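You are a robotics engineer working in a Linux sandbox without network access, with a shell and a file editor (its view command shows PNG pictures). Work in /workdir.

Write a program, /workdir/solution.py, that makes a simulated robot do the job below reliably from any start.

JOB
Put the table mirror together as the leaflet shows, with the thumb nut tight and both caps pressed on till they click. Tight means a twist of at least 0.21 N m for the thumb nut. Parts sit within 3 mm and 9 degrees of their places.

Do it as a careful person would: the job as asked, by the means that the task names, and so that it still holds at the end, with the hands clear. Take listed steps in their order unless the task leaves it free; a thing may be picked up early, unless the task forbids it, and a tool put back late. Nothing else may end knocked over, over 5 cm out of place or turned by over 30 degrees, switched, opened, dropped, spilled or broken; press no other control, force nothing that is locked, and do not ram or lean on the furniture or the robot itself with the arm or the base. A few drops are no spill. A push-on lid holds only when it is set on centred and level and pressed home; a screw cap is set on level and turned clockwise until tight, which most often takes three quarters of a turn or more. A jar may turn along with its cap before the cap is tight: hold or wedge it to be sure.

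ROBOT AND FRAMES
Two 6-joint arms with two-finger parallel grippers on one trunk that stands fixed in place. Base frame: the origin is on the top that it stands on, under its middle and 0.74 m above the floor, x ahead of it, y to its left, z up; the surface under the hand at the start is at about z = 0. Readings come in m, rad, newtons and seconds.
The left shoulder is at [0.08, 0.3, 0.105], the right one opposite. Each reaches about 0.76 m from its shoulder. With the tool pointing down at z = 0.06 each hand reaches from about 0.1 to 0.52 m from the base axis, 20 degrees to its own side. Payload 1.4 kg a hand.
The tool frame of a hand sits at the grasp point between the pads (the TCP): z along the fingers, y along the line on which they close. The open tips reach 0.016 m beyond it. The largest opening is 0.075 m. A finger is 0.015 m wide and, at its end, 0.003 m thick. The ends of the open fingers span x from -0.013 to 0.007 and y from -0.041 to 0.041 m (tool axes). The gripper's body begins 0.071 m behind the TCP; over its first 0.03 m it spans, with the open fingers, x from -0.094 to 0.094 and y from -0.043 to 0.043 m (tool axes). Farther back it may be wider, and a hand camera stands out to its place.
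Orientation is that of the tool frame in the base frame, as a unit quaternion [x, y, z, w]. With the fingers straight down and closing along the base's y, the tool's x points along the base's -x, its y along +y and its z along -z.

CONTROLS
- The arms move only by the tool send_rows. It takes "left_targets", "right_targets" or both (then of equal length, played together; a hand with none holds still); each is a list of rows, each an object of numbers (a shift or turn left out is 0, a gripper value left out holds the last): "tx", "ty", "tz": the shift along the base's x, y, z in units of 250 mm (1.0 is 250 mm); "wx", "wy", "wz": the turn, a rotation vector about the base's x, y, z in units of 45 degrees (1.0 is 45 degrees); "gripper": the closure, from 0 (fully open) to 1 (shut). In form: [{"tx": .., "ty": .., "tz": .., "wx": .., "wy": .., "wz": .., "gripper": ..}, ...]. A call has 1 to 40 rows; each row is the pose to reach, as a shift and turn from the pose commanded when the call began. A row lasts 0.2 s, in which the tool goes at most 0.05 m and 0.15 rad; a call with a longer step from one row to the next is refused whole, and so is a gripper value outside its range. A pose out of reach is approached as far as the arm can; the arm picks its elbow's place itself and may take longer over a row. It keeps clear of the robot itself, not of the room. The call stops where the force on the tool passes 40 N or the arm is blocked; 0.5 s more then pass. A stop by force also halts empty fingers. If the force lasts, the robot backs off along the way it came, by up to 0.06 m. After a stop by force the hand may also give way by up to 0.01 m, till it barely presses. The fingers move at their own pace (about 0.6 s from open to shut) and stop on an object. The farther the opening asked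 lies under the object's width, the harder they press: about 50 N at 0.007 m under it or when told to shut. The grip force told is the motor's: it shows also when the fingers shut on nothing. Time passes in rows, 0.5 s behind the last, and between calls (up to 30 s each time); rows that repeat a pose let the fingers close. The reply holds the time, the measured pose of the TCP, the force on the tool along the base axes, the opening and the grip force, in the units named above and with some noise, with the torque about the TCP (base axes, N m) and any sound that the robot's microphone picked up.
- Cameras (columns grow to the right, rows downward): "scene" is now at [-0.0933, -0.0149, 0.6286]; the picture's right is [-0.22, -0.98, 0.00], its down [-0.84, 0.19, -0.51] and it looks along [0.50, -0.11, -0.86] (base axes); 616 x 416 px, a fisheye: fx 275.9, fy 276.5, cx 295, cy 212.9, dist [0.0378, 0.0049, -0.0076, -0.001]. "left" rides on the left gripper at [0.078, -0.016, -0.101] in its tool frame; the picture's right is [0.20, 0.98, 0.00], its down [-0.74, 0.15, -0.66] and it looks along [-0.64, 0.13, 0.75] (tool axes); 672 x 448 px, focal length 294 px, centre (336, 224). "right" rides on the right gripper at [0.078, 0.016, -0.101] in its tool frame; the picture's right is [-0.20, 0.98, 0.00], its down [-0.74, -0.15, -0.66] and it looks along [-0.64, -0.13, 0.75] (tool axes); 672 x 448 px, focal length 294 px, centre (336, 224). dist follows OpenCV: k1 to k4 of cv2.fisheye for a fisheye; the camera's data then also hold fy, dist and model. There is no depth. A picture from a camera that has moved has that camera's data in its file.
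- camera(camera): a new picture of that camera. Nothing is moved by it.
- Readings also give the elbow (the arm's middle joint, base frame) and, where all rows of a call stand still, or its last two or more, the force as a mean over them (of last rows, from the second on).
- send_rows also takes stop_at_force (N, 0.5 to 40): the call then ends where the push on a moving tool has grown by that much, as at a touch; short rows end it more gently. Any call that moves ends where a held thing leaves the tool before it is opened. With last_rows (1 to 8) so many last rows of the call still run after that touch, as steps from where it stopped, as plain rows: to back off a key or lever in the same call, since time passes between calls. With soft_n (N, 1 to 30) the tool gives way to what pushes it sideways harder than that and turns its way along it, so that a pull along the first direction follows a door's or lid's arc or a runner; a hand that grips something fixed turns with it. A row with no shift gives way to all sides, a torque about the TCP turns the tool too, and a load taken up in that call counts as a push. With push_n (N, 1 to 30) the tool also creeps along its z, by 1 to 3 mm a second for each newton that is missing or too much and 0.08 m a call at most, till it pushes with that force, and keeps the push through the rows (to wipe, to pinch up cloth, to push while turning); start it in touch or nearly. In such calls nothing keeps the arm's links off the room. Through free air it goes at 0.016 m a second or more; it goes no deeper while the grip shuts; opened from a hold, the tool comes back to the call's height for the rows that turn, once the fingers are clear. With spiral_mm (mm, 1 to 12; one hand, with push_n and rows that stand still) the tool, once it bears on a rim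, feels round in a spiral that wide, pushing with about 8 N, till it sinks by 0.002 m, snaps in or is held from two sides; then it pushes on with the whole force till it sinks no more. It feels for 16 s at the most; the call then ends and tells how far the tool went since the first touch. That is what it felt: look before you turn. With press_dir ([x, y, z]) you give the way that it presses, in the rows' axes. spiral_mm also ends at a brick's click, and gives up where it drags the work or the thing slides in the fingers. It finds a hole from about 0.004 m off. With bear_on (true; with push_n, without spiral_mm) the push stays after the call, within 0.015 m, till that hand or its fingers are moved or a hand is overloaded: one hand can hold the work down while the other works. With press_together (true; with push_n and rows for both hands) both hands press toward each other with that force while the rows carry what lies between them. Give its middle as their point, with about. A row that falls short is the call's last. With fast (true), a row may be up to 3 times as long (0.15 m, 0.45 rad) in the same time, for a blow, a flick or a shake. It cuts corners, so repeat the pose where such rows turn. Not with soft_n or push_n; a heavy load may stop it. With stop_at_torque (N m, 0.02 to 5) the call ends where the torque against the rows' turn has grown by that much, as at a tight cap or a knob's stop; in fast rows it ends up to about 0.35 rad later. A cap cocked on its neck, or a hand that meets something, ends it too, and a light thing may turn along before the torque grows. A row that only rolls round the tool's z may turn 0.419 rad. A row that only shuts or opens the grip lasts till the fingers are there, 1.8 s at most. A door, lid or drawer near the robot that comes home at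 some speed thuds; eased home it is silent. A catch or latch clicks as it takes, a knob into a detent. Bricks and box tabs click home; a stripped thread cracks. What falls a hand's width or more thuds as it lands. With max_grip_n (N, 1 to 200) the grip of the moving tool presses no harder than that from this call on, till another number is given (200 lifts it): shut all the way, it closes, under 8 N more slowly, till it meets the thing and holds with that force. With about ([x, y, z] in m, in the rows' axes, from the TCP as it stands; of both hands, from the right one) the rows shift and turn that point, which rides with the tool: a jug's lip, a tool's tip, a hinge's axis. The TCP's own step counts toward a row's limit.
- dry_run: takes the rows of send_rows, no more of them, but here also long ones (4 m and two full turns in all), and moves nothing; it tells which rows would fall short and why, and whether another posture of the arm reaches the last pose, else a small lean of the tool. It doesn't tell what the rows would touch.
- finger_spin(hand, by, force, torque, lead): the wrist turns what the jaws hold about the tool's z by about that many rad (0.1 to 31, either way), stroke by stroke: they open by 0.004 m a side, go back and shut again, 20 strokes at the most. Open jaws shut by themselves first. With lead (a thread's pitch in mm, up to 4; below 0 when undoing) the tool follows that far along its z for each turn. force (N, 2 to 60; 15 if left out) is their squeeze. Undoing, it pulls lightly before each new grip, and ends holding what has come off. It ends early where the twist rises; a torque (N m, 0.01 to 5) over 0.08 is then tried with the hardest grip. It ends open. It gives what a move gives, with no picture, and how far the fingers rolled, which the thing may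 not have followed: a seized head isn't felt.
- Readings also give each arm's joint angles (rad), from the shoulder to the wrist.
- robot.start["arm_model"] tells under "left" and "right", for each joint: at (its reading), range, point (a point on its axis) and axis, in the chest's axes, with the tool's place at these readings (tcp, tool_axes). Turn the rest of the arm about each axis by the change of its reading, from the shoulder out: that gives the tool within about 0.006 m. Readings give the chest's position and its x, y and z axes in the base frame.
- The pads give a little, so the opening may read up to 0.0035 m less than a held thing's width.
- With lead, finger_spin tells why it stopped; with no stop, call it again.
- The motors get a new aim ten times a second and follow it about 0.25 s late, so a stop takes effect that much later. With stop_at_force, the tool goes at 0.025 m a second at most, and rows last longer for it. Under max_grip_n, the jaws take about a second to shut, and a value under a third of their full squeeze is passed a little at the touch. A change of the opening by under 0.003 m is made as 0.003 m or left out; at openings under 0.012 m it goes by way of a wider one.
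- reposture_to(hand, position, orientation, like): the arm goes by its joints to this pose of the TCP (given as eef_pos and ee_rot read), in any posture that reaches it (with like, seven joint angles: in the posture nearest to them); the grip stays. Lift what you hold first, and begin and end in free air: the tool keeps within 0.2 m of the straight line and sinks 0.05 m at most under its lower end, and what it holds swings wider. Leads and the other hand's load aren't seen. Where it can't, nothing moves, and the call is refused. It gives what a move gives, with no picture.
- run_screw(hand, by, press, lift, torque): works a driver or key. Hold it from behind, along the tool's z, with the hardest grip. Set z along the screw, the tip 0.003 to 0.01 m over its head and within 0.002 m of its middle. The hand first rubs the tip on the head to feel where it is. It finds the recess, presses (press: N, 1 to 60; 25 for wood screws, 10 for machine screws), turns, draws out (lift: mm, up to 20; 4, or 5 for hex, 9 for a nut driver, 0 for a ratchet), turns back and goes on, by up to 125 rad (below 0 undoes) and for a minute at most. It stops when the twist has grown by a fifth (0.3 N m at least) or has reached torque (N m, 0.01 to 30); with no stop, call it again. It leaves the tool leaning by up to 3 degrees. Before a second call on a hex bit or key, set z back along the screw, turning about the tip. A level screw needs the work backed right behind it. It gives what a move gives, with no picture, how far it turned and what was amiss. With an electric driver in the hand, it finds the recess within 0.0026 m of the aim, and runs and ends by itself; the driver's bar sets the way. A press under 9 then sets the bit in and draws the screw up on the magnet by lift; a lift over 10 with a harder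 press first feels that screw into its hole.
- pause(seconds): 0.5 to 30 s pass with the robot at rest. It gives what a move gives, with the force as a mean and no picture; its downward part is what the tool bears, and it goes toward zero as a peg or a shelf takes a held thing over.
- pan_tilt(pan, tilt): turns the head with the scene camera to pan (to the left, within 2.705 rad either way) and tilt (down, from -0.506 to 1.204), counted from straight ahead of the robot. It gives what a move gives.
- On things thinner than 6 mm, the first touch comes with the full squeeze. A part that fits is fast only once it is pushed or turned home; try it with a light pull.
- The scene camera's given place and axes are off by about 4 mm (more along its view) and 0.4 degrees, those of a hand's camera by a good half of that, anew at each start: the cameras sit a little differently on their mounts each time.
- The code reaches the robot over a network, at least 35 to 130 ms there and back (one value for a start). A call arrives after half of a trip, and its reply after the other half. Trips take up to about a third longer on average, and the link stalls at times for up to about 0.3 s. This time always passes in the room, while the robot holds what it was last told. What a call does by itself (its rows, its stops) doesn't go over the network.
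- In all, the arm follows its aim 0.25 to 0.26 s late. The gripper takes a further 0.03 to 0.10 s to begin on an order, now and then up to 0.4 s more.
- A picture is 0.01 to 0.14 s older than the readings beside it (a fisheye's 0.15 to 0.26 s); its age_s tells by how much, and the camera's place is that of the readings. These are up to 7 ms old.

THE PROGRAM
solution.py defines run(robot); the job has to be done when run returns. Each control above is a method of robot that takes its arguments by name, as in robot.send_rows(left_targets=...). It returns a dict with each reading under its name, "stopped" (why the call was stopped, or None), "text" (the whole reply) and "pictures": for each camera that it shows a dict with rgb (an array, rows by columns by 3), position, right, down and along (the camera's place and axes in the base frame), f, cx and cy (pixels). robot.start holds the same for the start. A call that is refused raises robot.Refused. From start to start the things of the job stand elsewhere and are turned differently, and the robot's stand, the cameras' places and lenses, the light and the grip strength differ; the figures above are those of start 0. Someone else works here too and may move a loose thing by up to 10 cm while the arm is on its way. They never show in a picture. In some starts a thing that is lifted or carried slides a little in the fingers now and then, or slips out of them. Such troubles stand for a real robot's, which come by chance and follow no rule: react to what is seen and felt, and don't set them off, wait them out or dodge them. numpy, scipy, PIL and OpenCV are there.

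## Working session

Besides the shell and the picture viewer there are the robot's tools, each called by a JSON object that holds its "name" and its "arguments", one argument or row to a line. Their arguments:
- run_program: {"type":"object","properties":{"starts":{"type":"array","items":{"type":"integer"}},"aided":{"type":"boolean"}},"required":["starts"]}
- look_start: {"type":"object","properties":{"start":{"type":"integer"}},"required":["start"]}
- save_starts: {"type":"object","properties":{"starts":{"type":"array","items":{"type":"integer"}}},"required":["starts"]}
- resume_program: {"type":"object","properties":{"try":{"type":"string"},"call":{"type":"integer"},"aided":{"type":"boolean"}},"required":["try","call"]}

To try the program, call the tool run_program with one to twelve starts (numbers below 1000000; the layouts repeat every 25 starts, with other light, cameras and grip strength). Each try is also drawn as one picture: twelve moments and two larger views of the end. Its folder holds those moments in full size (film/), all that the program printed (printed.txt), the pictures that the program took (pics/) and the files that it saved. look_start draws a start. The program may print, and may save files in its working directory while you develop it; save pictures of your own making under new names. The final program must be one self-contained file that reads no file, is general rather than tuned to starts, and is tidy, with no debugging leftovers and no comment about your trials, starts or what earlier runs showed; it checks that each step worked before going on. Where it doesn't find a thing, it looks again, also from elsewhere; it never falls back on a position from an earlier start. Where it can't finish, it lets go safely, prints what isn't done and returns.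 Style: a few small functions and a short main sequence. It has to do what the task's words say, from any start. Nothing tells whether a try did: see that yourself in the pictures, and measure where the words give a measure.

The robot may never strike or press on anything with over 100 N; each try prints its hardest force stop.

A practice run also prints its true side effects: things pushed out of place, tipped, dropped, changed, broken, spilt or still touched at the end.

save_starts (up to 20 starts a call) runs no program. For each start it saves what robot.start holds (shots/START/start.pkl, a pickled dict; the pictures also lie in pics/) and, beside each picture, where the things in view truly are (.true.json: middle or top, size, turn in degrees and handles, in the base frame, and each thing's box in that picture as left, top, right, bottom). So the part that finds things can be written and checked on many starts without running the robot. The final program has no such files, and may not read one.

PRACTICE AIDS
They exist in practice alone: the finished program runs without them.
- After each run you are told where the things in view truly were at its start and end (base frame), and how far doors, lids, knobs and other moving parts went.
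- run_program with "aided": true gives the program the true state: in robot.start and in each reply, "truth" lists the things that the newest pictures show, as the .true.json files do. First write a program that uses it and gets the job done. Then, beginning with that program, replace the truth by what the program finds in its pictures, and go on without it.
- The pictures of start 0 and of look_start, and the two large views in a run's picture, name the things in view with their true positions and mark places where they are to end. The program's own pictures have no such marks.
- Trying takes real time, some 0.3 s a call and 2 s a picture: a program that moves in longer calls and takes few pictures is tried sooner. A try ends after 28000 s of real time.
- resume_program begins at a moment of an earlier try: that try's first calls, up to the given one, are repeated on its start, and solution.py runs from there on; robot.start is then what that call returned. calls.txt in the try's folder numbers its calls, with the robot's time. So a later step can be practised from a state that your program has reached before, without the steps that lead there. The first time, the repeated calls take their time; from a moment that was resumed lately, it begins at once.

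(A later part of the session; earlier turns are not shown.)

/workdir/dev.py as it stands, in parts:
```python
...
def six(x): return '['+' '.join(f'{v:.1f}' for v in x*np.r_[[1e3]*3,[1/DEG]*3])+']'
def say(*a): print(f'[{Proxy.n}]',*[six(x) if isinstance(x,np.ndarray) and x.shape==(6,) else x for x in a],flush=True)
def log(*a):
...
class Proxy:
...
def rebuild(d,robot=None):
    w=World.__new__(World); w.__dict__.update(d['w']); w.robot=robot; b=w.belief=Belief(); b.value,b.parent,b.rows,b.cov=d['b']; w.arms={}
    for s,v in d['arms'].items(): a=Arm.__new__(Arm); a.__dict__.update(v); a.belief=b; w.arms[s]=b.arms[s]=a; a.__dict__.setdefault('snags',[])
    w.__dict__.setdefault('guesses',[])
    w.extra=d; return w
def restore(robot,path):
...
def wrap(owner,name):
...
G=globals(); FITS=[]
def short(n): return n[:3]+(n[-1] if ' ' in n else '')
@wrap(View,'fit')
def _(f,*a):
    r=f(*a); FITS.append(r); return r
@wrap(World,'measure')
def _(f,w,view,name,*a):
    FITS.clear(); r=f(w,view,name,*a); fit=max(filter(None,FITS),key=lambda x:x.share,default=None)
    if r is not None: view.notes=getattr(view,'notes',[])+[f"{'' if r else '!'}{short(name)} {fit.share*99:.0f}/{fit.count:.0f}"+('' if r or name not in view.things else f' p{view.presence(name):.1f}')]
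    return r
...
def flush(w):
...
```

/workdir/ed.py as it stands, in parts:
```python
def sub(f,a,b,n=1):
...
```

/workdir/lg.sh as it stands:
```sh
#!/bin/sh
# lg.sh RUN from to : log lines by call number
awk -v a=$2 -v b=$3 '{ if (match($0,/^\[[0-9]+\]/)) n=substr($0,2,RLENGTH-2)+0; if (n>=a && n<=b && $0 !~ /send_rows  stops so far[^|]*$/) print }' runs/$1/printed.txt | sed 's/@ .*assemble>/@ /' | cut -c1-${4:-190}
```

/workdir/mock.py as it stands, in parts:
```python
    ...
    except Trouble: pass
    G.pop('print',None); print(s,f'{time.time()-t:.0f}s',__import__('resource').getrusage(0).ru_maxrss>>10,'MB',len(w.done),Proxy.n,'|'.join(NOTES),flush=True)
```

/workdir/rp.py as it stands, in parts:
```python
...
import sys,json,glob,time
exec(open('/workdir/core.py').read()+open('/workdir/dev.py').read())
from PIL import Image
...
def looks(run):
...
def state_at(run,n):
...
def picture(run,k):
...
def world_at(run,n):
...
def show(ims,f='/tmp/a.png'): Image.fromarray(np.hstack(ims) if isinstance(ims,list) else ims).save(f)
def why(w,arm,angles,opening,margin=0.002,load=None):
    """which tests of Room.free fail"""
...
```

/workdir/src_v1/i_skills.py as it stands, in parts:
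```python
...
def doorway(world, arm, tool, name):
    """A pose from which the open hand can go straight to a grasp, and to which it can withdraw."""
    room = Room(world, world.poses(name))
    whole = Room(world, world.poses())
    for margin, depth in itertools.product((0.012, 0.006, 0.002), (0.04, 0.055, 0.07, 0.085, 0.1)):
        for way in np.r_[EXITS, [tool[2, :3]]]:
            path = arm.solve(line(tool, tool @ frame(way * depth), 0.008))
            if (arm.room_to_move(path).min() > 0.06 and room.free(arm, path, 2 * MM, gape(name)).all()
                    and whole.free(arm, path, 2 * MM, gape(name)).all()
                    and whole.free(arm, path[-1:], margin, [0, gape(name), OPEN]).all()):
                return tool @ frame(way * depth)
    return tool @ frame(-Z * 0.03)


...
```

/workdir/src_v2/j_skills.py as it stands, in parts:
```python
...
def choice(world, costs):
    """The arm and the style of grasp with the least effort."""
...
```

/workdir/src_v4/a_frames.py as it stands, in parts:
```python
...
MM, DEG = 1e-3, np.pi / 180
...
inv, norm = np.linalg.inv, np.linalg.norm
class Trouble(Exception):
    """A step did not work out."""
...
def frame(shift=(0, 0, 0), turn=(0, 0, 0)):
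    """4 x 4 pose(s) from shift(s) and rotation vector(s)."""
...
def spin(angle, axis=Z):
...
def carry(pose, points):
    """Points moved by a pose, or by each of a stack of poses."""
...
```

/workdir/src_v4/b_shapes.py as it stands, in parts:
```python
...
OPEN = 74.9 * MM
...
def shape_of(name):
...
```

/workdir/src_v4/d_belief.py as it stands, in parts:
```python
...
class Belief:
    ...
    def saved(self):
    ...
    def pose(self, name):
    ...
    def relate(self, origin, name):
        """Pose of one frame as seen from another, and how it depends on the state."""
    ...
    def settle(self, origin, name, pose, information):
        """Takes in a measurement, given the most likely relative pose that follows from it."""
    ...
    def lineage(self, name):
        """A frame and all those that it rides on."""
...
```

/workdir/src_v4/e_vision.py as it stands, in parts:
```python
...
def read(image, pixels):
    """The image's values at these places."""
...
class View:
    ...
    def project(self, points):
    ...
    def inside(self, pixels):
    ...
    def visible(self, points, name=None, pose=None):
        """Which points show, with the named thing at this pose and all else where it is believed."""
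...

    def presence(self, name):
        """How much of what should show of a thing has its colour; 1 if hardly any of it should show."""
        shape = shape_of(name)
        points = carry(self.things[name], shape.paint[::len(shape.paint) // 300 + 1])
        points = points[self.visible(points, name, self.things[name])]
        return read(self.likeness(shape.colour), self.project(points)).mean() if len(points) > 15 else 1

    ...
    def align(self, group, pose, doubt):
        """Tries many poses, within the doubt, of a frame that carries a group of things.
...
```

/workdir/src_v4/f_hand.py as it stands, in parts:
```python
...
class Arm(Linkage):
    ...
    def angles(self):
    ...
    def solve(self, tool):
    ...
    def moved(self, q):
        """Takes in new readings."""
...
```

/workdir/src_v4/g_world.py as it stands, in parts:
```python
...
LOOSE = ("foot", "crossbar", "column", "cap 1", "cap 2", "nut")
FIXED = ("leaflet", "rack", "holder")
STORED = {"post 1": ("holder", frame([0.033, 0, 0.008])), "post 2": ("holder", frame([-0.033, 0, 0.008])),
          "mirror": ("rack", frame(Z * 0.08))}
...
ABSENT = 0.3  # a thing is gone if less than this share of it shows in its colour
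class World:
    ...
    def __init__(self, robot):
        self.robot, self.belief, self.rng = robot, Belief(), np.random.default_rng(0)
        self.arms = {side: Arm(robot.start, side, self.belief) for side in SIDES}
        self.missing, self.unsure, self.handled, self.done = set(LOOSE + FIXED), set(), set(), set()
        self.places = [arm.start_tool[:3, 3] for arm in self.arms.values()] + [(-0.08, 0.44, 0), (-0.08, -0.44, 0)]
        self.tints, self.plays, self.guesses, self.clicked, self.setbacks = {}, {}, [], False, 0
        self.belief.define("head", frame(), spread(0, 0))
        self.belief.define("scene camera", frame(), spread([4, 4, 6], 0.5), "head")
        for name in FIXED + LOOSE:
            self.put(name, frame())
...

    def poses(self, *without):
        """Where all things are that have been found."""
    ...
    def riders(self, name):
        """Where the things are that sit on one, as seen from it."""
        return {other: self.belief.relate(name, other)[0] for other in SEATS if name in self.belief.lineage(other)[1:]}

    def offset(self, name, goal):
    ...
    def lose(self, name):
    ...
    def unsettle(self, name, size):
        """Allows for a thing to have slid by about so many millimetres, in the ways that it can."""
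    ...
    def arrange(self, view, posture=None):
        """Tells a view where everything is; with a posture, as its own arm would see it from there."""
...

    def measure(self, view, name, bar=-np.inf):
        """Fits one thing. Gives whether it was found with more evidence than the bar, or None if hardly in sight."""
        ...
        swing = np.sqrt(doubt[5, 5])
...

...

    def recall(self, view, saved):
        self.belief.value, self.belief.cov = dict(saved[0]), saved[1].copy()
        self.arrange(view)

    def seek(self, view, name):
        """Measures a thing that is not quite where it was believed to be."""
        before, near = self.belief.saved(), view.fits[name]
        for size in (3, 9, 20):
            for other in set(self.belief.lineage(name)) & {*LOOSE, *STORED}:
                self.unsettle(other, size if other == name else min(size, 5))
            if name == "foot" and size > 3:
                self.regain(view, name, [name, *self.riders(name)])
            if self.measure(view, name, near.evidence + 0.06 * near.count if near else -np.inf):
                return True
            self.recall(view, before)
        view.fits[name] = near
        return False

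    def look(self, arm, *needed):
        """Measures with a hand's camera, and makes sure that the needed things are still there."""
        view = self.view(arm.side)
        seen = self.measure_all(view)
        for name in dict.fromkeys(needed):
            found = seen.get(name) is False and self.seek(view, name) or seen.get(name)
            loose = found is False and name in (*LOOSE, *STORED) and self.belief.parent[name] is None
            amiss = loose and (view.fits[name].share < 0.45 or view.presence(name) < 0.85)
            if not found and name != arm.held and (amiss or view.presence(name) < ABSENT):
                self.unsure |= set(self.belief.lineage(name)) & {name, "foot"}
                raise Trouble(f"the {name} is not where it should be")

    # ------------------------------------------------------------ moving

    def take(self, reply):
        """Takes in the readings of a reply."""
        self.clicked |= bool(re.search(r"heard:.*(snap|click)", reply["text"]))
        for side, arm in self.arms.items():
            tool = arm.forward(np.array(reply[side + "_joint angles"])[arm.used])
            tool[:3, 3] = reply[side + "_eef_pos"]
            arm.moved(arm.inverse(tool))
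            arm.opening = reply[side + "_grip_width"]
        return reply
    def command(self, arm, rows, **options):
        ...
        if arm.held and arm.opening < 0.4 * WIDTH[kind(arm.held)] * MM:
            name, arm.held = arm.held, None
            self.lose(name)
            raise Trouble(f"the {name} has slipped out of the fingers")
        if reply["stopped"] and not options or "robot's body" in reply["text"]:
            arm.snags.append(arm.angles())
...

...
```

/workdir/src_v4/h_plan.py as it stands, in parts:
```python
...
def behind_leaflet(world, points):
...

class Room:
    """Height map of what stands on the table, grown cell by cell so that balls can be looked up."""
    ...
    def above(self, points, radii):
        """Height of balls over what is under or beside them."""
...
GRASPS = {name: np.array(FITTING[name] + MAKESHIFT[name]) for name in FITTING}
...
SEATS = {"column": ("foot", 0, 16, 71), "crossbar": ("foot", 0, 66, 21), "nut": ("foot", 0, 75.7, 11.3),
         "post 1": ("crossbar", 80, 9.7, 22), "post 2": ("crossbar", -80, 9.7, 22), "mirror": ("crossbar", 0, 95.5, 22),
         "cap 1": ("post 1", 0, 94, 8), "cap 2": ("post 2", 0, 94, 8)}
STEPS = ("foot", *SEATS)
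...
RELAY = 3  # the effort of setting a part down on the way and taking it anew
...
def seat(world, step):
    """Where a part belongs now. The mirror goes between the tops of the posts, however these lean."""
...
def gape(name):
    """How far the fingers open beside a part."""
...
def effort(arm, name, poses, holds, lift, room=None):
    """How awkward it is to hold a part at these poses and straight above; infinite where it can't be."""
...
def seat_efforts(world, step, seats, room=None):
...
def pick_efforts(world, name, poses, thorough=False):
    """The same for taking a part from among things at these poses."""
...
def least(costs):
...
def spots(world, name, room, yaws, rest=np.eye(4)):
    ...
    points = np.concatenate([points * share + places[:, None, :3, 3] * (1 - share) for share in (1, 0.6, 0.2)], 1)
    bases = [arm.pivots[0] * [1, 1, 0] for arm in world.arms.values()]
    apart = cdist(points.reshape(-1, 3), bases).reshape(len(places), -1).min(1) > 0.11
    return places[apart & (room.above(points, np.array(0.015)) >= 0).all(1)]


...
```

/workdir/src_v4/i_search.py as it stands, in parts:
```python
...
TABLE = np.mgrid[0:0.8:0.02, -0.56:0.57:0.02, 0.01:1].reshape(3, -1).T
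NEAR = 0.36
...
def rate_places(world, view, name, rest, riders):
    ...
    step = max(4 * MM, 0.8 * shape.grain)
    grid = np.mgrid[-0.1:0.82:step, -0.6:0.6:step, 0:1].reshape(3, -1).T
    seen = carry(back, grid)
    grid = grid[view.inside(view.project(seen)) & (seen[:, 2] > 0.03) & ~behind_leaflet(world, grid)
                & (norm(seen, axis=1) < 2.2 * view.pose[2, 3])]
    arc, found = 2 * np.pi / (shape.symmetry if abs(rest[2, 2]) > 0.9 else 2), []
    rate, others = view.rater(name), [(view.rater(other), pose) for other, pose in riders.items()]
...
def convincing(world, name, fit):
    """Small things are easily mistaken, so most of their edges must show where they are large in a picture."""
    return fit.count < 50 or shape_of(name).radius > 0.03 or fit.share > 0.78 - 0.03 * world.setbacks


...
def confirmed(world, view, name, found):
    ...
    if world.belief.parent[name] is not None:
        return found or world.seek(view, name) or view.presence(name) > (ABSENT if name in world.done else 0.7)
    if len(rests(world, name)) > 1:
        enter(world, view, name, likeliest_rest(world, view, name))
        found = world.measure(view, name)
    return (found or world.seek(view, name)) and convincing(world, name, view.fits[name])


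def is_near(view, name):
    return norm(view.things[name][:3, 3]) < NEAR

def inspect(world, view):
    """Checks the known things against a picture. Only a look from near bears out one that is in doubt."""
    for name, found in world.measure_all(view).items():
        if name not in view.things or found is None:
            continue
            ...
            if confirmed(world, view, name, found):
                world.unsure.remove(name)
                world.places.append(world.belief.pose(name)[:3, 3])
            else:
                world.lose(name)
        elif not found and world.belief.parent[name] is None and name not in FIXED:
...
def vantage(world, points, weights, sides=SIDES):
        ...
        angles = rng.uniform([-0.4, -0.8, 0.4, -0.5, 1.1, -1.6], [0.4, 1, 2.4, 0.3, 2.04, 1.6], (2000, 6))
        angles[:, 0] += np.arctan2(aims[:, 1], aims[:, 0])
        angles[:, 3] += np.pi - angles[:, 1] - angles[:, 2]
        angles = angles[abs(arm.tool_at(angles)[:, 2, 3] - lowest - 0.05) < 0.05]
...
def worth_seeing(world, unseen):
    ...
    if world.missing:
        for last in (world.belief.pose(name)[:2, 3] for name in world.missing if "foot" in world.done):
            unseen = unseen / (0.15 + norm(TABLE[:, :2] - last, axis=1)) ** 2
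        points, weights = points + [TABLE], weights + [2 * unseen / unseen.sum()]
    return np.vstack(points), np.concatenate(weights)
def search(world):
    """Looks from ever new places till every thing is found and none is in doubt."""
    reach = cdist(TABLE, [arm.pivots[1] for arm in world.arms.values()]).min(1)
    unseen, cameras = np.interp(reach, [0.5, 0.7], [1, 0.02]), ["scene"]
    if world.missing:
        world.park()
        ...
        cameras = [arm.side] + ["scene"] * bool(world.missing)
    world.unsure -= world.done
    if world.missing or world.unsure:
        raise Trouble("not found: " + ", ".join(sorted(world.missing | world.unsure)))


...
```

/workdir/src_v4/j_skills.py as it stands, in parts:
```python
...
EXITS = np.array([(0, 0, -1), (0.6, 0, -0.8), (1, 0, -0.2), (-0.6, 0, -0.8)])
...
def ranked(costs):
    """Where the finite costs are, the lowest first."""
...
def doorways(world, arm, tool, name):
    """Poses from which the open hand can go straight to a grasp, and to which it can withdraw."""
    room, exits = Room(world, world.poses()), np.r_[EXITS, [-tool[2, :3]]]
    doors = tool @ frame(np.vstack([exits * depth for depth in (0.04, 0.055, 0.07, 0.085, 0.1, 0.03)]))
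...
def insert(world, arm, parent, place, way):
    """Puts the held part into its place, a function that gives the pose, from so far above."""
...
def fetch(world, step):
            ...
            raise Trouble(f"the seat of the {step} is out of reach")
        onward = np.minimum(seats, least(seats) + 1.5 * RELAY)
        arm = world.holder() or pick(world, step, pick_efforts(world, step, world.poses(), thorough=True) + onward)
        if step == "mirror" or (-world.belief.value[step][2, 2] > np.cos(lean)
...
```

View /tmp/a.png

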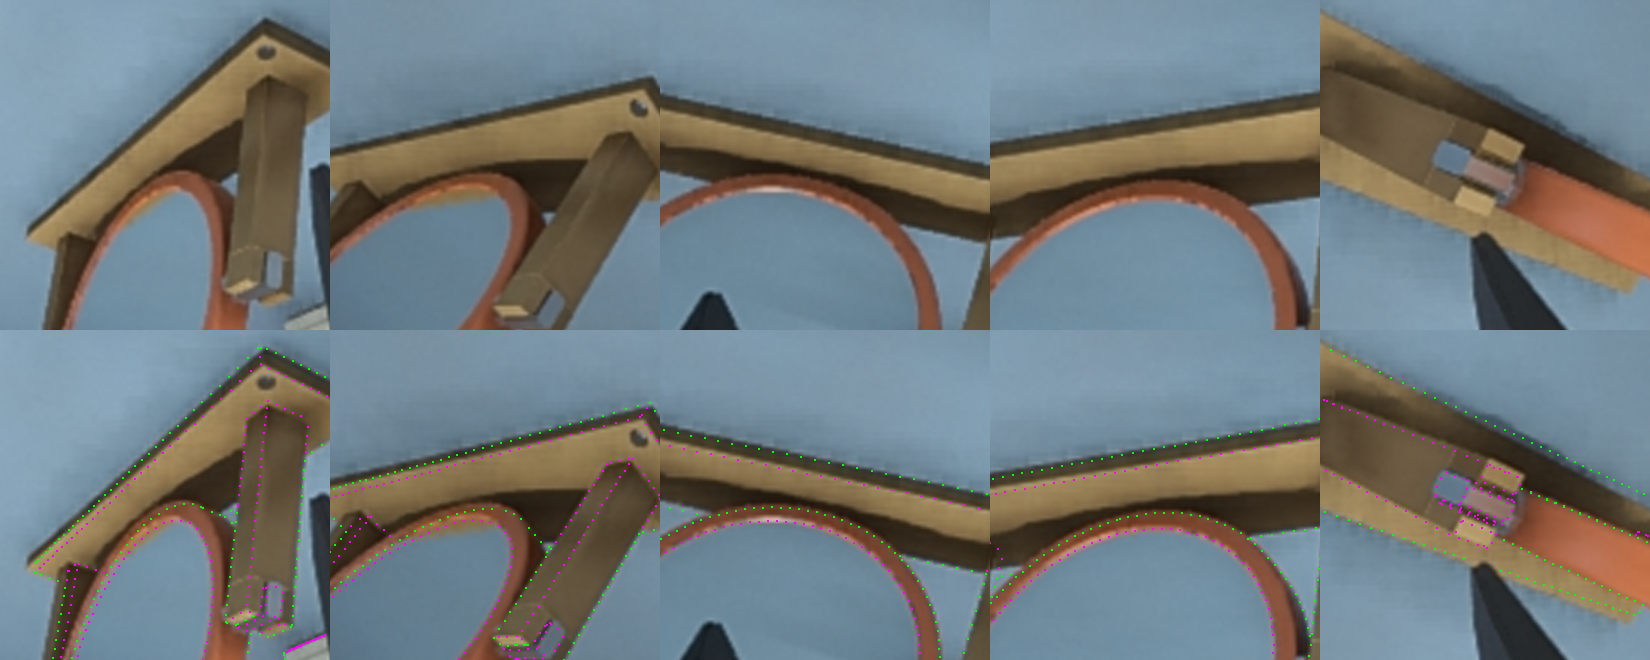

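```bash
cd /workdir && ./lg.sh 029_start210 18 64 130 | grep "guess\|cap1\|TROU" | head -30; cat > /tmp/t1.py <<'EOF'
import os; os.chdir('/workdir'); import sys; sys.path.insert(0,'/workdir')
from rp import *
w=restore(None,'runs/029_start210/ck_423.pkl'); name='mirror'; P=w.belief.pose(name); print(P[:3,3])
c=pick_efforts(w,name,w.poses(),True); s=seat_efforts(w,name,seat(w,name),Room(w,w.poses(name))); print(c,s)
arm=w.arms['right']
for k in (2,3,7):
    st=GRASPS['mirror'][k]; e=effort(arm,name,P,st,0.022,Room(w,w.poses(name)))
    for j in np.flatnonzero(np.isfinite(e)):
        T=P@st[j]; print(arm.side,k,j,round(e[j],1),T[:3,2],why(w,arm,arm.solve(T),gape(name),0), len(list(doorways(w,arm,T,name))))
        for ex in np.r_[EXITS,[-T[2,:3]]]:
            for d in (0.03,0.055,0.085): D=T@frame(ex*d); print('   ',ex,d,why(w,arm,arm.solve(D),[0,gape(name),OPEN]))
        break
    break
print('---218')
w=restore(None,'runs/029_start218/ck_112.pkl')
for k,name in enumerate(STEPS):
    c=pick_efforts(w,name,w.poses(*STEPS[:k])); print(name,w.belief.pose(name)[:3,3],[(k//c.shape[1],k%c.shape[1],round(c.flat[k],1)) for k in ranked(c)][:6])
EOF
export OMP_NUM_THREADS=1; python /tmp/t1.py 2>&1 | sed 's/np.int64//g; s/np.float64//g' | cut -c1-200 | head -60
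```

```text
[18] guess s leaflet 0.97 [ 0.55 -0.02] up1
[18] guess s foot 1.1 [ 0.32 -0.08] up1
[18] guess s rack 0.77 [ 0.35 -0.3 ] up1
[18] guess s holder 1.11 [0.35 0.17] up1
[18] guess s crossbar 1.16 [0.24 0.31] up1
[18] guess s column 1.34 [0.2  0.21] up1
[18] guess s cap 1 0.99 [0.18 0.04] up1
[18] guess s cap 2 0.98 [ 0.23 -0.33] up1
[18] guess s nut 1.18 [ 0.5 -0.3] up1
[18] look s foo 99/91 rac 81/124 hol 89/79 cro 83/114 col 89/38 cap1 85/42 cap2 99/41 !nut 67/31 p0.7 | 
[22] guess r cap 1 0.74 [0.18 0.04] up1
[22] look r foo 85/85 pos1 93/70 cap1 77/99 col 90/147 cap1 81/100 | 
[24] look r hol 96/89 pos1 87/75 pos2 85/139 cro 84/96 col 86/90 cap1 75/111 | 
[27] guess s cap 1 0.47 [0.18 0.04] up1
[30] guess s cap 1 0.47 [0.18 0.04] up1
[34] guess s cap 1 0.49 [0.18 0.04] up1
[38] guess s cap 1 0.48 [0.18 0.04] up1
[42] guess s cap 1 0.49 [0.18 0.04] up1
[46] guess s cap 1 0.48 [0.18 0.04] up1
[50] guess s cap 1 0.48 [0.18 0.04] up1
[54] guess s cap 1 0.49 [0.18 0.04] up1
[58] guess s cap 1 0.48 [0.18 0.04] up1
[60] TROUBLE not found: cap 1 @ search
[62] guess s cap 1 0.48 [0.18 0.04] up1
[ 0.35 -0.29  0.08]
[[ inf  inf  inf  inf  inf  inf  inf  inf  inf  inf  inf]
 [0.85 0.92 1.1  1.55  inf 1.26 1.99 2.74  inf  inf  inf]] [[ inf 1.23 0.79 0.79 0.93  inf  inf 1.09 0.87 1.1   inf]
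 [ inf  inf 1.05 1.06 1.22  inf  inf 1.26 1.11 1.39  inf]]
right 2 0 1.1 [-0.01  0.41 -0.91] ([], 'own 165', 'lee 0.269') 0
    [ 0.  0. -1.] 0.03 (['mirror: finger -36 97'], 'own 161', 'lee 0.142')
    [ 0.  0. -1.] 0.055 (['mirror: finger -9 48'], 'own 156', 'lee 0.035')
    [ 0.  0. -1.] 0.085 ([], 'own 149', 'lee -0.096')
    [ 0.6  0.  -0.8] 0.03 (['mirror: finger -43 138'], 'own 160', 'lee 0.171')
    [ 0.6  0.  -0.8] 0.055 (['mirror: finger -18 48', 'walls: balls [39] -835', 'walls: balls [39] -831'], 'own 155', 'lee 0.090')
    [ 0.6  0.  -0.8] 0.085 (['walls: balls [37 38 39 40] -824', 'walls: balls [37 38 39 40] -820', 'walls: balls [36 37 38 39 40] -816'], 'own 147', 'lee -0.008')
    [ 1.   0.  -0.2] 0.03 (['mirror: finger -63 145'], 'own 161', 'lee 0.249')
    [ 1.   0.  -0.2] 0.055 (['mirror: finger -53 105', 'walls: balls [39] -877', 'walls: balls [38 39] -874', 'walls: balls [38 39 40] -870'], 'own 157', 'lee 0.203')
    [ 1.   0.  -0.2] 0.085 (['rack: finger -19 26', 'mirror: finger -21 28', 'walls: balls [36 37 38 39 40] -884', 'walls: balls [16 36 37 38 39 40] -881', 'walls: balls [16 36 37 38 39 40] -877'], 'o
    [-0.6  0.  -0.8] 0.03 (['mirror: finger -36 110'], 'own 163', 'lee 0.163')
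    [-0.6  0.  -0.8] 0.055 (['mirror: finger -12 38'], 'own 161', 'lee 0.075')
    [-0.6  0.  -0.8] 0.085 ([], 'own 156', 'lee -0.034')
    [ 0.41 -0.01  0.91] 0.03 (['mirror: finger -96 212', 'mirror: balls [22 23 26 27 30 31] -17', 'mirror: balls [26 27 30 31] -15', 'mirror: balls [25 26 27 28 29 30 31] -11'], 'own 166', 'lee 0.387'
    [ 0.41 -0.01  0.91] 0.055 (['mirror: finger -121 257', 'mirror: balls [18 19 22 23 26 27 30 31 33 35] -42', 'mirror: balls [18 19 22 23 26 27 30 31 33 35] -40', 'mirror: balls [17 18 19 20 21 22 2
    [ 0.41 -0.01  0.91] 0.085 (['leaflet: finger -4 72', 'rack: finger -10 100', 'rack: balls [35 36] -11', 'rack: balls [36] -7', 'rack: balls [36] -1', 'holder: finger -4 72', 'foot: finger -4 72', 
---218
foot [ 0.37  0.06 -0.  ] [((0), (19), (0.9)), ((0), (22), (0.9)), ((0), (25), (0.9)), ((0), (1), (0.9)), ((0), (4), (0.9)), ((0), (7), (0.9))]
column [ 0.21 -0.06 -0.  ] [((1), (0), (0.6)), ((1), (1), (0.7)), ((1), (2), (0.8)), ((0), (1), (0.8)), ((0), (0), (0.8)), ((0), (2), (1.0))]
crossbar [ 0.09 -0.17 -0.  ] [((1), (6), (1.4)), ((1), (9), (1.4)), ((1), (7), (1.5)), ((0), (16), (2.0)), ((0), (17), (2.3)), ((0), (7), (2.3))]
nut [ 0.04 -0.27  0.  ] []
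post 1 [0.21 0.1  0.01] [((0), (0), (0.6)), ((0), (7), (0.6)), ((0), (8), (0.6)), ((0), (1), (0.6)), ((0), (9), (0.7)), ((0), (2), (0.7))]
post 2 [0.15 0.1  0.01] [((0), (7), (0.6)), ((0), (0), (0.6)), ((0), (8), (0.6)), ((0), (1), (0.6)), ((0), (2), (0.7)), ((0), (3), (0.8))]
mirror [0.64 0.11 0.08] [((0), (4), (1.6)), ((0), (9), (1.7))]
cap 1 [ 0.55 -0.02  0.  ] [((1), (2), (1.2)), ((1), (5), (1.4)), ((0), (5), (1.4)), ((0), (2), (1.5)), ((1), (6), (1.5)), ((0), (6), (1.5))]
cap 2 [0.52 0.15 0.  ] [((0), (0), (1.0)), ((0), (1), (1.0)), ((0), (2), (1.1)), ((0), (5), (1.2)), ((0), (6), (1.4)), ((1), (6), (1.6))]
```

```bash
cd /workdir && ./lg.sh 029_start220 44 90 150 | grep -v "CHECK\|choice"; echo; ./lg.sh 029_start213 215 262 170
```

```text
[44] look r hol 97/76 pos1 94/185 pos2 92/82 cro 87/99 cap1 94/80 nut 91/101 | 
[44] site [160.0 80.0 0.0 0.0 0.0 -75.0]
[47] look l foo 99/141 hol 99/46 col 92/57 nut 84/98 | 
[49] look l foo 89/184 col 90/43 nut 90/114 | 
[52] look l foo 88/185 col 85/44 nut 89/114 | 
[53] steered left [0.2 0.3 -0.2 0.1 -0.2 -0.0] 5 calls
[53] at foot pitch 0 roll 0 up -1.0
[56] look l foo 92/187 hol 93/61 col 99/22 nut 88/112 | 
[56] in hand foot [0.1 0.1 -0.1 -0.0 0.3 -0.3] w9.6
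[58] look l foo 95/188 col 96/124 cap2 96/153 | 
[61] look l foo 96/188 col 97/112 cap2 95/168 | 
[61] steered foot [2.0 -0.1 -0.0 -0.0 -0.2 -0.2] 4 calls
[65] lowered foot [-0.3 -2.1 0.9 -0.2 0.1 0.7]
[68] look l foo 85/162 hol 83/42 cap2 85/133 | 
[68] released foot None [-0.1 -1.4 0.0 -0.0 -0.0 0.7]
done: foot
[69] look s foo 83/55 rac 81/117 mir 67/66 col 99/12 cap2 90/41 cap1 96/39 | 
[71] look l !foo 0/120 p0.4 hol 93/88 pos2 90/111 cro 92/89 col 99/174 cap2 93/83 nut 92/76 | 
[73] look l !foo 3/35 p0.7 hol 87/73 pos1 72/84 col 94/107 cro 91/135 | 
[73] steered left [1.2 0.3 -0.7 0.1 0.3 -0.4] 1 calls
[73] at column pitch 15 roll 0 up -1.0
[76] look l !foo 0/51 p0.8 hol 91/90 pos1 68/76 col 97/127 cro 90/141 | 
[76] in hand column [-1.2 -0.1 0.6 -0.0 -0.3 0.1] w24.6
[78] look l !foo 5/103 p0.4 col 98/124 hol 98/108 pos1 80/63 cap2 91/59 !foo 5/105 p0.4 !foo 11/109 p0.4 foo 89/114 | 
[81] look l foo 99/106 hol 81/54 col 99/126 cap2 94/95 nut 93/133 | 
[85] look l foo 99/105 hol 90/55 col 97/126 cap2 96/94 nut 91/132 | 
[85] steered column [0.1 0.5 0.2 0.2 -0.1 0.1] 8 calls

[216] stroke -180 z1.0 M 0.09 0.07 0.06 0.09 0.08 0.1 0.08
[217] look r cro 96/81 foo 97/278 hol 91/105 pos2 89/76 pos1 76/96 col 99/67 nut 85/233 | 
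[228] stroke -179 z0.6 M 0.02 0.08 0.09 0.09 0.14 0.15 0.14
[239] stroke -182 z0.1 M 0.08 0.04 0.05 0.13 0.1 0.11 0.16
[241] shut at 0.0
[243] TROUBLE the fingers have missed the nut @ fit_part>tighten>seize
setback: the fingers have missed the nut
[243] CHECKPOINT nut 660s
[244] look s !foo 56/36 p1.0 rac 70/114 hol 89/82 !pos2 61/39 p0.9 !pos1 64/39 p0.9 mir 80/79 cap2 87/25 cap1 91/25 | 
[246] look r !foo 31/160 p0.8 !cro 13/83 p0.2 !col 0/51 p0.0 !nut 8/113 p0.1 !nut 10/116 p0.1 nut 94/119 | 
[248] look r cro 77/70 foo 99/198 hol 95/72 col 99/36 nut 93/207 | 
[250] look r cro 92/68 foo 99/200 hol 98/49 col 91/50 nut 87/233 | 
[254] look r cro 81/60 foo 99/182 hol 94/54 col 91/49 nut 94/229 | 
[255] steered right [-0.7 -0.0 0.4 0.0 -0.0 0.3] 6 calls
[255] at nut pitch -1 roll 1 up -1.0
[260] stroke -42 z0.3 M 0.04 0.07
[261] look r cro 95/110 foo 99/226 hol 96/93 col 99/72 !pos1 35/26 p1.0 nut 83/233 | 
```

```bash
cd /workdir && cat > /tmp/e4.py <<'EOF'
import sys,re; sys.path.insert(0,'/workdir')
from ed import sub
s=open('/workdir/src/g_world.py').read()
a=s.index('    def measure(self, view, name, bar'); b=s.index('    # ------------------------------------------------------------ moving')
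s=s[:a]+'''    def recall(self, view, saved):
        self.belief.value, self.belief.cov = dict(saved[0]), saved[1].copy()
        self.arrange(view)

    def astray(self, camera):
        """About how far off a camera's sight lines may be, in radians."""
        return np.sqrt(np.diag(self.belief.doubt("scene camera", camera)) @ [16, 16, 4, 1, 1, 0.3])

    def regain(self, view, base, names):
        """Roughly lays the things that ride on a frame onto the picture, all as one."""
        believed, doubt = self.belief.relate(view.camera, base)[0], self.belief.doubt(view.camera, base)
        pose, _, information = view.align({name: view.things[name] for name in names}, believed, doubt)
        if information is not None:
            self.belief.settle(view.camera, base, pose, information)
            self.arrange(view)

    def fit(self, view, name):
        """The best fit of a thing near where it is believed to be, or None if it is hardly in sight."""
        believed, doubt = self.belief.relate(view.camera, name)[0], self.belief.doubt(view.camera, name)
        swing = np.sqrt(doubt[5, 5])
        fits = [view.fit(name, believed, doubt, believed @ spin(k * swing))
                for k in ((0, -1, 1) if swing > 6 * DEG else (0,))]
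        return max(filter(None, fits), key=lambda fit: fit.share, default=None)

    def seek(self, view, name, near):
        """Looks for a clearly better fit than this one, as if the thing had slid by more and more."""
        before, bases = self.belief.saved(), set(self.belief.lineage(name)[1:]) & {*LOOSE, *STORED}
        for size in (3, 9, 20):
            for other in bases | {name}:
                self.unsettle(other, size if other == name else min(size, 5))
            if size > 3 and self.riders(name) and self.belief.parent[name] is None:
                self.regain(view, name, [name, *self.riders(name)])
            fit = self.fit(view, name)
            if (fit and fit.share > max(near.share + 0.08, 0.62 + 3 / fit.count) and fit.count > 0.6 * near.count
                    and (size == 3 or view.presence(name, fit.pose) > 0.45)):
                return fit
            self.recall(view, before)
        return near

    def measure(self, view, name, needed=False):
        """Fits one thing. Gives whether it was found, or None where too little of it should show."""
        fit = self.fit(view, name)
        if fit and fit.share < 0.78 and fit.count > (25 if needed else 70 if self.belief.parent[name] is None else np.inf):
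            fit = self.seek(view, name, fit)
        view.fits[name] = fit
        if fit and fit.share > 0.62 + 3 / fit.count:
            self.belief.settle(view.camera, name, fit.pose, fit.information)
            self.arrange(view)
            return True
        return False if fit and fit.count > 25 else None

    def measure_all(self, view, needed=()):
        """Measures the things that are near enough, the most telling first. The fitted mirror swings too freely."""
        distance = {name: norm(view.things[name][:3, 3]) for name in self.poses("leaflet", *self.done & {"mirror"})}
        standing = [name for name in distance if self.belief.parent[name] not in self.arms]
        names = [name for name in distance if distance[name] < max(0.4, 1.6 * view.pose[2, 3])]
        names.sort(key=lambda name: -len(shape_of(name).paint) / distance[name] ** 2)
        before, astray = self.belief.saved(), standing and self.astray(view.camera) > 0.025
        if astray:
            self.regain(view, "scene camera", standing)
        seen = {name: self.measure(view, name, name in needed) for name in names}
        if astray and not any(map(seen.get, standing)):
            self.recall(view, before)
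            return {name: self.measure(view, name, True) for name in names if name in needed}
        return {name: self.measure(view, name) if astray and found is False else found for name, found in seen.items()}

    def look(self, arm, *needed):
        """Measures with a hand's camera, and makes sure that the needed things are still there."""
        view = self.view(arm.side)
        seen = self.measure_all(view, needed)
        for name in needed:
            loose = seen.get(name) is False and name not in FIXED and self.belief.parent[name] is None
            amiss = loose and (view.fits[name].share < 0.45 or view.presence(name) < 0.85)
            if not seen.get(name) and name != arm.held and (amiss or view.presence(name) < ABSENT):
                self.unsure |= set(self.belief.lineage(name)) & {name, "foot"}
                raise Trouble(f"the {name} is not where it should be")

'''+s[b:]
open('/workdir/src/g_world.py','w').write(s)
sub('g_world.py','''for other in SEATS if name in self.belief.lineage(other)[1:]}''','''for other in SEATS
                if name in self.belief.lineage(other)[1:] and other not in self.missing}''')
sub('e_vision.py','''    def presence(self, name):
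        """How much of what should show of a thing has its colour; 1 if hardly any of it should show."""
        shape = shape_of(name)
        points = carry(self.things[name], shape.paint[::len(shape.paint) // 300 + 1])
        points = points[self.visible(points, name, self.things[name])]
''','''    def presence(self, name, pose=None):
        """How much of what should show of a thing has its colour; 1 if hardly any of it should show."""
        shape, pose = shape_of(name), self.things[name] if pose is None else pose
        points = carry(pose, shape.paint[::len(shape.paint) // 300 + 1])
        points = points[self.visible(points, name, pose)]
''')
f='i_search.py'
sub(f,'''    """Small things are easily mistaken, so most of their edges must show where they are large in a picture."""
    return fit.count < 50 or shape_of(name).radius > 0.03 or fit.share > 0.78 - 0.03 * world.setbacks
''','''    """Much else is grey like the nut, so most of its edges must show where it is large in a picture."""
    return name != "nut" or fit.count < 50 or fit.share > 0.78 - 0.03 * world.setbacks
''')
sub(f,'''    grid = np.mgrid[-0.1:0.82:step, -0.6:0.6:step, 0:1].reshape(3, -1).T
    seen = carry(back, grid)
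    grid = grid[view.inside(view.project(seen)) & (seen[:, 2] > 0.03) & ~behind_leaflet(world, grid)
                & (norm(seen, axis=1) < 2.2 * view.pose[2, 3])]
''','''    grid = np.mgrid[0:0.82:step, -0.6:0.6:step, 0:1].reshape(3, -1).T
    seen = carry(back, grid)
    grid = grid[view.inside(view.project(seen)) & (seen[:, 2] > 0.03) & (norm(seen, axis=1) < 2.2 * view.pose[2, 3])
                & ~behind_leaflet(world, grid) & (from_shoulders(world, grid) > 0.1)]
''')
sub(f,'''    reach = cdist(TABLE, [arm.pivots[1] for arm in world.arms.values()]).min(1)
    unseen, cameras = np.interp(reach, [0.5, 0.7], [1, 0.02]), ["scene"]
''','''    unseen, cameras = np.interp(from_shoulders(world, TABLE), [0.09, 0.12, 0.5, 0.7], [0, 1, 1, 0.02]), ["scene"]
''')
sub('h_plan.py','''class Room:''','''def from_shoulders(world, points):
    """How far points are from the upright axis of the nearer arm."""
    return np.min([norm(points[..., :2] - arm.pivots[0, :2], axis=-1) for arm in world.arms.values()], 0)


class Room:''')
sub('h_plan.py','''    bases = [arm.pivots[0] * [1, 1, 0] for arm in world.arms.values()]
    apart = cdist(points.reshape(-1, 3), bases).reshape(len(places), -1).min(1) > 0.11
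    return places[apart & (room.above(points, np.array(0.015)) >= 0).all(1)]
''','''    return places[((from_shoulders(world, points) > 0.11) & (room.above(points, np.array(0.015)) >= 0)).all(1)]
''')
sub(f,'''        return found or world.seek(view, name) or view.presence''','''        return found or view.presence''')
sub(f,'''        found = world.measure(view, name)
    return (found or world.seek(view, name)) and convincing(world, name, view.fits[name])
''','''        found = world.measure(view, name, True)
    return found and view.presence(name) > ABSENT and convincing(world, name, view.fits[name])
''')
sub(f,'''world.measure_all(view).items():
        if name not in view.things''','''world.measure_all(view, [name for name in world.unsure if is_near(view, name)]).items():
        if name not in view.things''')
sub(f,'''    return norm(view.things[name][:3, 3]) < NEAR''','''    return name in view.things and norm(view.things[name][:3, 3]) < NEAR''')
sub(f,'''                world.unsure.remove(name)
                world.places.append(world.belief.pose(name)[:3, 3])
''','''                world.unsure.remove(name)
                world.places.append(world.belief.pose(name)[:3, 3])
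                world.last_seen[name] = world.places[-1]
''')
sub(f,'''        for last in (world.belief.pose(name)[:2, 3] for name in world.missing if "foot" in world.done):
            unseen = unseen / (0.15 + norm(TABLE[:, :2] - last, axis=1)) ** 2
''','''        for name in world.missing & set(world.last_seen):
            unseen = unseen / (0.15 + norm((TABLE - world.last_seen[name])[:, :2], axis=1)) ** 2
''')
sub('g_world.py','''        self.tints, self.plays, self.guesses, self.clicked, self.setbacks = {}, {}, [], False, 0
''','''        self.tints, self.plays, self.last_seen, self.guesses, self.clicked, self.setbacks = {}, {}, {}, [], False, 0
''')
sub('g_world.py','''            name, arm.held = arm.held, None
            self.lose(name)
''','''            name, arm.held = arm.held, None
            self.last_seen[name] = self.belief.pose(name)[:3, 3]
            self.lose(name)
''')
sub('j_skills.py','''    name, arm.held = arm.held, None
    if parent:''','''    name, arm.held = arm.held, None
    world.last_seen[name] = pose[:3, 3]
    if parent:''')
sub(f,'''    world.unsure -= world.done
    if world.missing or world.unsure:
        raise Trouble("not found: " + ", ".join(sorted(world.missing | world.unsure)))
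''','''    for name in world.unsure - world.done:
        world.lose(name)
    world.unsure.clear()
    if world.missing:
        raise Trouble("not found: " + ", ".join(sorted(world.missing)))
''')
sub(f,'''        angles[:, 0] += np.arctan2(aims[:, 1], aims[:, 0])
''','''        angles[:, 0] += np.arctan2(aims[:, 1], aims[:, 0]) * rng.choice([1, 1, 0.7, 0.4], 2000)
''')
sub('j_skills.py','np.r_[EXITS, [-tool[2, :3]]]','np.r_[EXITS, [tool[2, :3]]]')
sub('j_skills.py','''        onward = np.minimum(seats, least(seats) + 1.5 * RELAY)
''','''        onward = np.minimum(seats, least(seats) + (np.inf if step == "mirror" else 1.5 * RELAY))
''')
# dev: log to a file
d='/workdir/dev.py'
sub(d,"def say(*a): print(f'[{Proxy.n}]',","""import builtins
def print(*a,**k):
    if SAVE[0]:
        with open('log.txt','a') as o: builtins.print(*a,file=o)
    t=' '.join(map(str,a))
    if not SAVE[0] or re.match(r'not done|the mirror is|WATCH|.\\d+. (end|TROUBLE|REFUSED)',t): builtins.print(re.sub(r'@.*|{.*','',t)[:90] if SAVE[0] else t,flush=True)
def say(*a): print(f'[{Proxy.n}]',""")
sub(d,"""    FITS.clear(); r=f(w,view,name,*a); fit=max(filter(None,FITS),key=lambda x:x.share,default=None)
""","""    view.near=None; r=f(w,view,name,*a); fit=view.fits[name]
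""")
sub(d,"""[f"{'' if r else '!'}{short(name)} {fit""","""[f"{'' if r else '!'}{short(name)} {view.near or ''}{fit""")
sub(d,"""@wrap(View,'fit')
def _(f,*a):
    r=f(*a); FITS.append(r); return r
""","""@wrap(World,'seek')
def _(f,w,view,name,near):
    r=f(w,view,name,near)
    if r is not near: view.near=f'{near.share*99:.0f}>{norm((r.pose-near.pose)[:3,3])*1e3:.0f}mm>'
    return r
""")
sub(d,"w.__dict__.setdefault('guesses',[])","w.__dict__.setdefault('guesses',[]); w.__dict__.setdefault('last_seen',{})")
sub('/workdir/lg.sh','runs/$1/printed.txt','$(ls runs/$1/log.txt 2>/dev/null || echo runs/$1/printed.txt)')
sub('/workdir/mock.py',"    G.pop('print',None); print(s,","    G['print']=builtins.print; print(s,")
EOF
python /tmp/e4.py && python build.py && cat > t_seq.py <<'EOF'
"""t_seq.py RUN n0 n1 : replays looks n0..n1 carrying the belief on (no moves between are modelled but the readings)"""
from rp import *
run=sys.argv[1]; ns=[n for n in looks(run) if int(sys.argv[2])<=n<=int(sys.argv[3])]
w,v=world_at(run,ns[0])
for n in ns:
    d=state_at(run,n); Proxy.n=n; t=time.time()
    for s,a in w.arms.items(): a.moved(d['arms'][s]['q']); a.slack=d['arms'][s]['slack']; a.opening=d['arms'][s]['opening']
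    v=w.view(d['camera'],picture(run,d['pic'])); inspect(w,v); v.notes=getattr(v,'notes',[])+[f'{time.time()-t:.1f}s',*sorted(w.missing),'?',*sorted(w.unsure)]; flush(w)
print({n:(p[:2,3]*1e3).round().tolist() for n,p in w.poses().items()})
EOF
export OMP_NUM_THREADS=1; (python t_seq.py 029_start213 18 43 > /tmp/o1.txt 2>&1 &) ; python t_seq.py 029_start218 18 46 2>&1 | grep -v "guess s" | cut -c1-200; cat /tmp/o1.txt | cut -c1-200
```

```text
[18] look s  | 
[18] look s foo 94/86 rac 68/117 hol 89/113 cro 83/166 col 89/38 cap1 92/30 cap2 96/31 nut 85/38 22.6s ? cap 1 cap 2 column crossbar foot holder nut rack | 
[19] look l 0.5s ? cap 1 cap 2 column crossbar foot holder nut rack | 
[20] look r 0.5s ? cap 1 cap 2 column crossbar foot holder nut rack | 
[22] look r foo 96/133 hol 87/138 pos1 87/120 col 93/160 1.0s ? cap 1 cap 2 crossbar nut rack | 
[24] look r foo 99/53 rac 70>2mm>87/130 mir 94/80 cap1 96/99 cap2 76>0mm>91/83 0.4s ? crossbar nut rack | 
[27] look r cro 84/132 0.2s ? nut rack | 
[30] look r foo 98/101 rac 94/132 mir 95/92 cap1 96/69 cap2 96/77 0.3s ? nut rack | 
[32] look r foo 92/159 mir 95/120 cap1 97/88 cap2 91/59 0.2s ? nut rack | 
[34] look r rac 88/115 foo 98/124 mir 96/97 cap1 97/97 cap2 93/53 0.2s ? nut rack | 
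[36] look r foo 99/115 mir 92/107 cap1 93/105 cap2 96/66 0.2s ? nut rack | 
[38] look r foo 95/104 rac 92/150 mir 93/97 cap1 84/60 cap2 94/61 0.2s ? nut rack | 
[40] look r foo 99/97 rac 97/105 mir 98/142 cap2 92/126 cap1 93/75 nut 94/141 0.4s ? | 
[42] look r foo 99/40 rac 99/169 mir 89/219 cap1 87/103 nut 91/122 0.2s ? | 
[44] look r rac 97/97 mir 82/137 cap1 99/113 0.2s ? | 
{'leaflet': [519.0, 330.0], 'rack': [639.0, 102.0], 'holder': [180.0, 102.0], 'foot': [371.0, 54.0], 'crossbar': [84.0, -172.0], 'column': [205.0, -65.0], 'cap 1': [548.0, -19.0], 'cap 2': [518.0, 151
[18] look s  | 
[18] guess s leaflet 1.23 [0.56 0.12] up1
[18] guess s foot 1.05 [ 0.42 -0.07] up1
[18] guess s rack 0.76 [ 0.6  -0.25] up1
[18] guess s holder 1.04 [0.27 0.08] up1
[18] guess s crossbar 1.04 [ 0.23 -0.18] up1
[18] guess s column 1.28 [ 0.23 -0.01] up1
[18] guess s cap 1 1.09 [ 0.55 -0.28] up1
[18] guess s nut 1.45 [ 0.39 -0.48] up1
[18] look s foo 85/84 rac 82/114 hol 90/83 cro 91/152 col 84/39 cap1 95/25 nut 88/31 14.1s cap 2 ? cap 1 column crossbar foot holder nut rack | 
[19] guess l cap 2 0.48 [ 0.49 -0.11] up1
[19] look l 0.8s cap 2 ? cap 1 column crossbar foot holder nut rack | 
[20] guess r cap 2 1.23 [ 0.51 -0.47] up1
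[20] look r nut 96/89 cap2 97/44 1.3s ? cap 1 cap 2 column crossbar foot holder nut rack | 
[22] look r foo 89/121 hol 90/75 !pos1 45/37 p1.0 col 91/151 !pos1 45/37 p1.0 0.9s ? cap 1 cap 2 crossbar nut rack | 
[24] look r rac 91/77 mir 87/126 cap1 92/104 nut 91/116 0.3s ? cap 2 crossbar nut | 
[26] look r cro 90/108 nut 92/147 cap2 91/76 0.2s ? cap 2 | 
[30] look l 0.0s ? cap 2 | 
[32] look l 0.0s ? cap 2 | 
[34] look l 0.1s ? cap 2 | 
[36] look l 0.1s ? cap 2 | 
[39] look l 0.1s ? cap 2 | 
[41] look l pos2 82/140 0.9s ? cap 2 | 
[43] look l pos2 86/159 0.3s ? cap 2 | 
{'leaflet': [559.0, 120.0], 'rack': [584.0, -246.0], 'holder': [259.0, 82.0], 'foot': [407.0, -73.0], 'crossbar': [217.0, -182.0], 'column': [222.0, -14.0], 'cap 1': [537.0, -284.0], 'cap 2': [500.0, 
```

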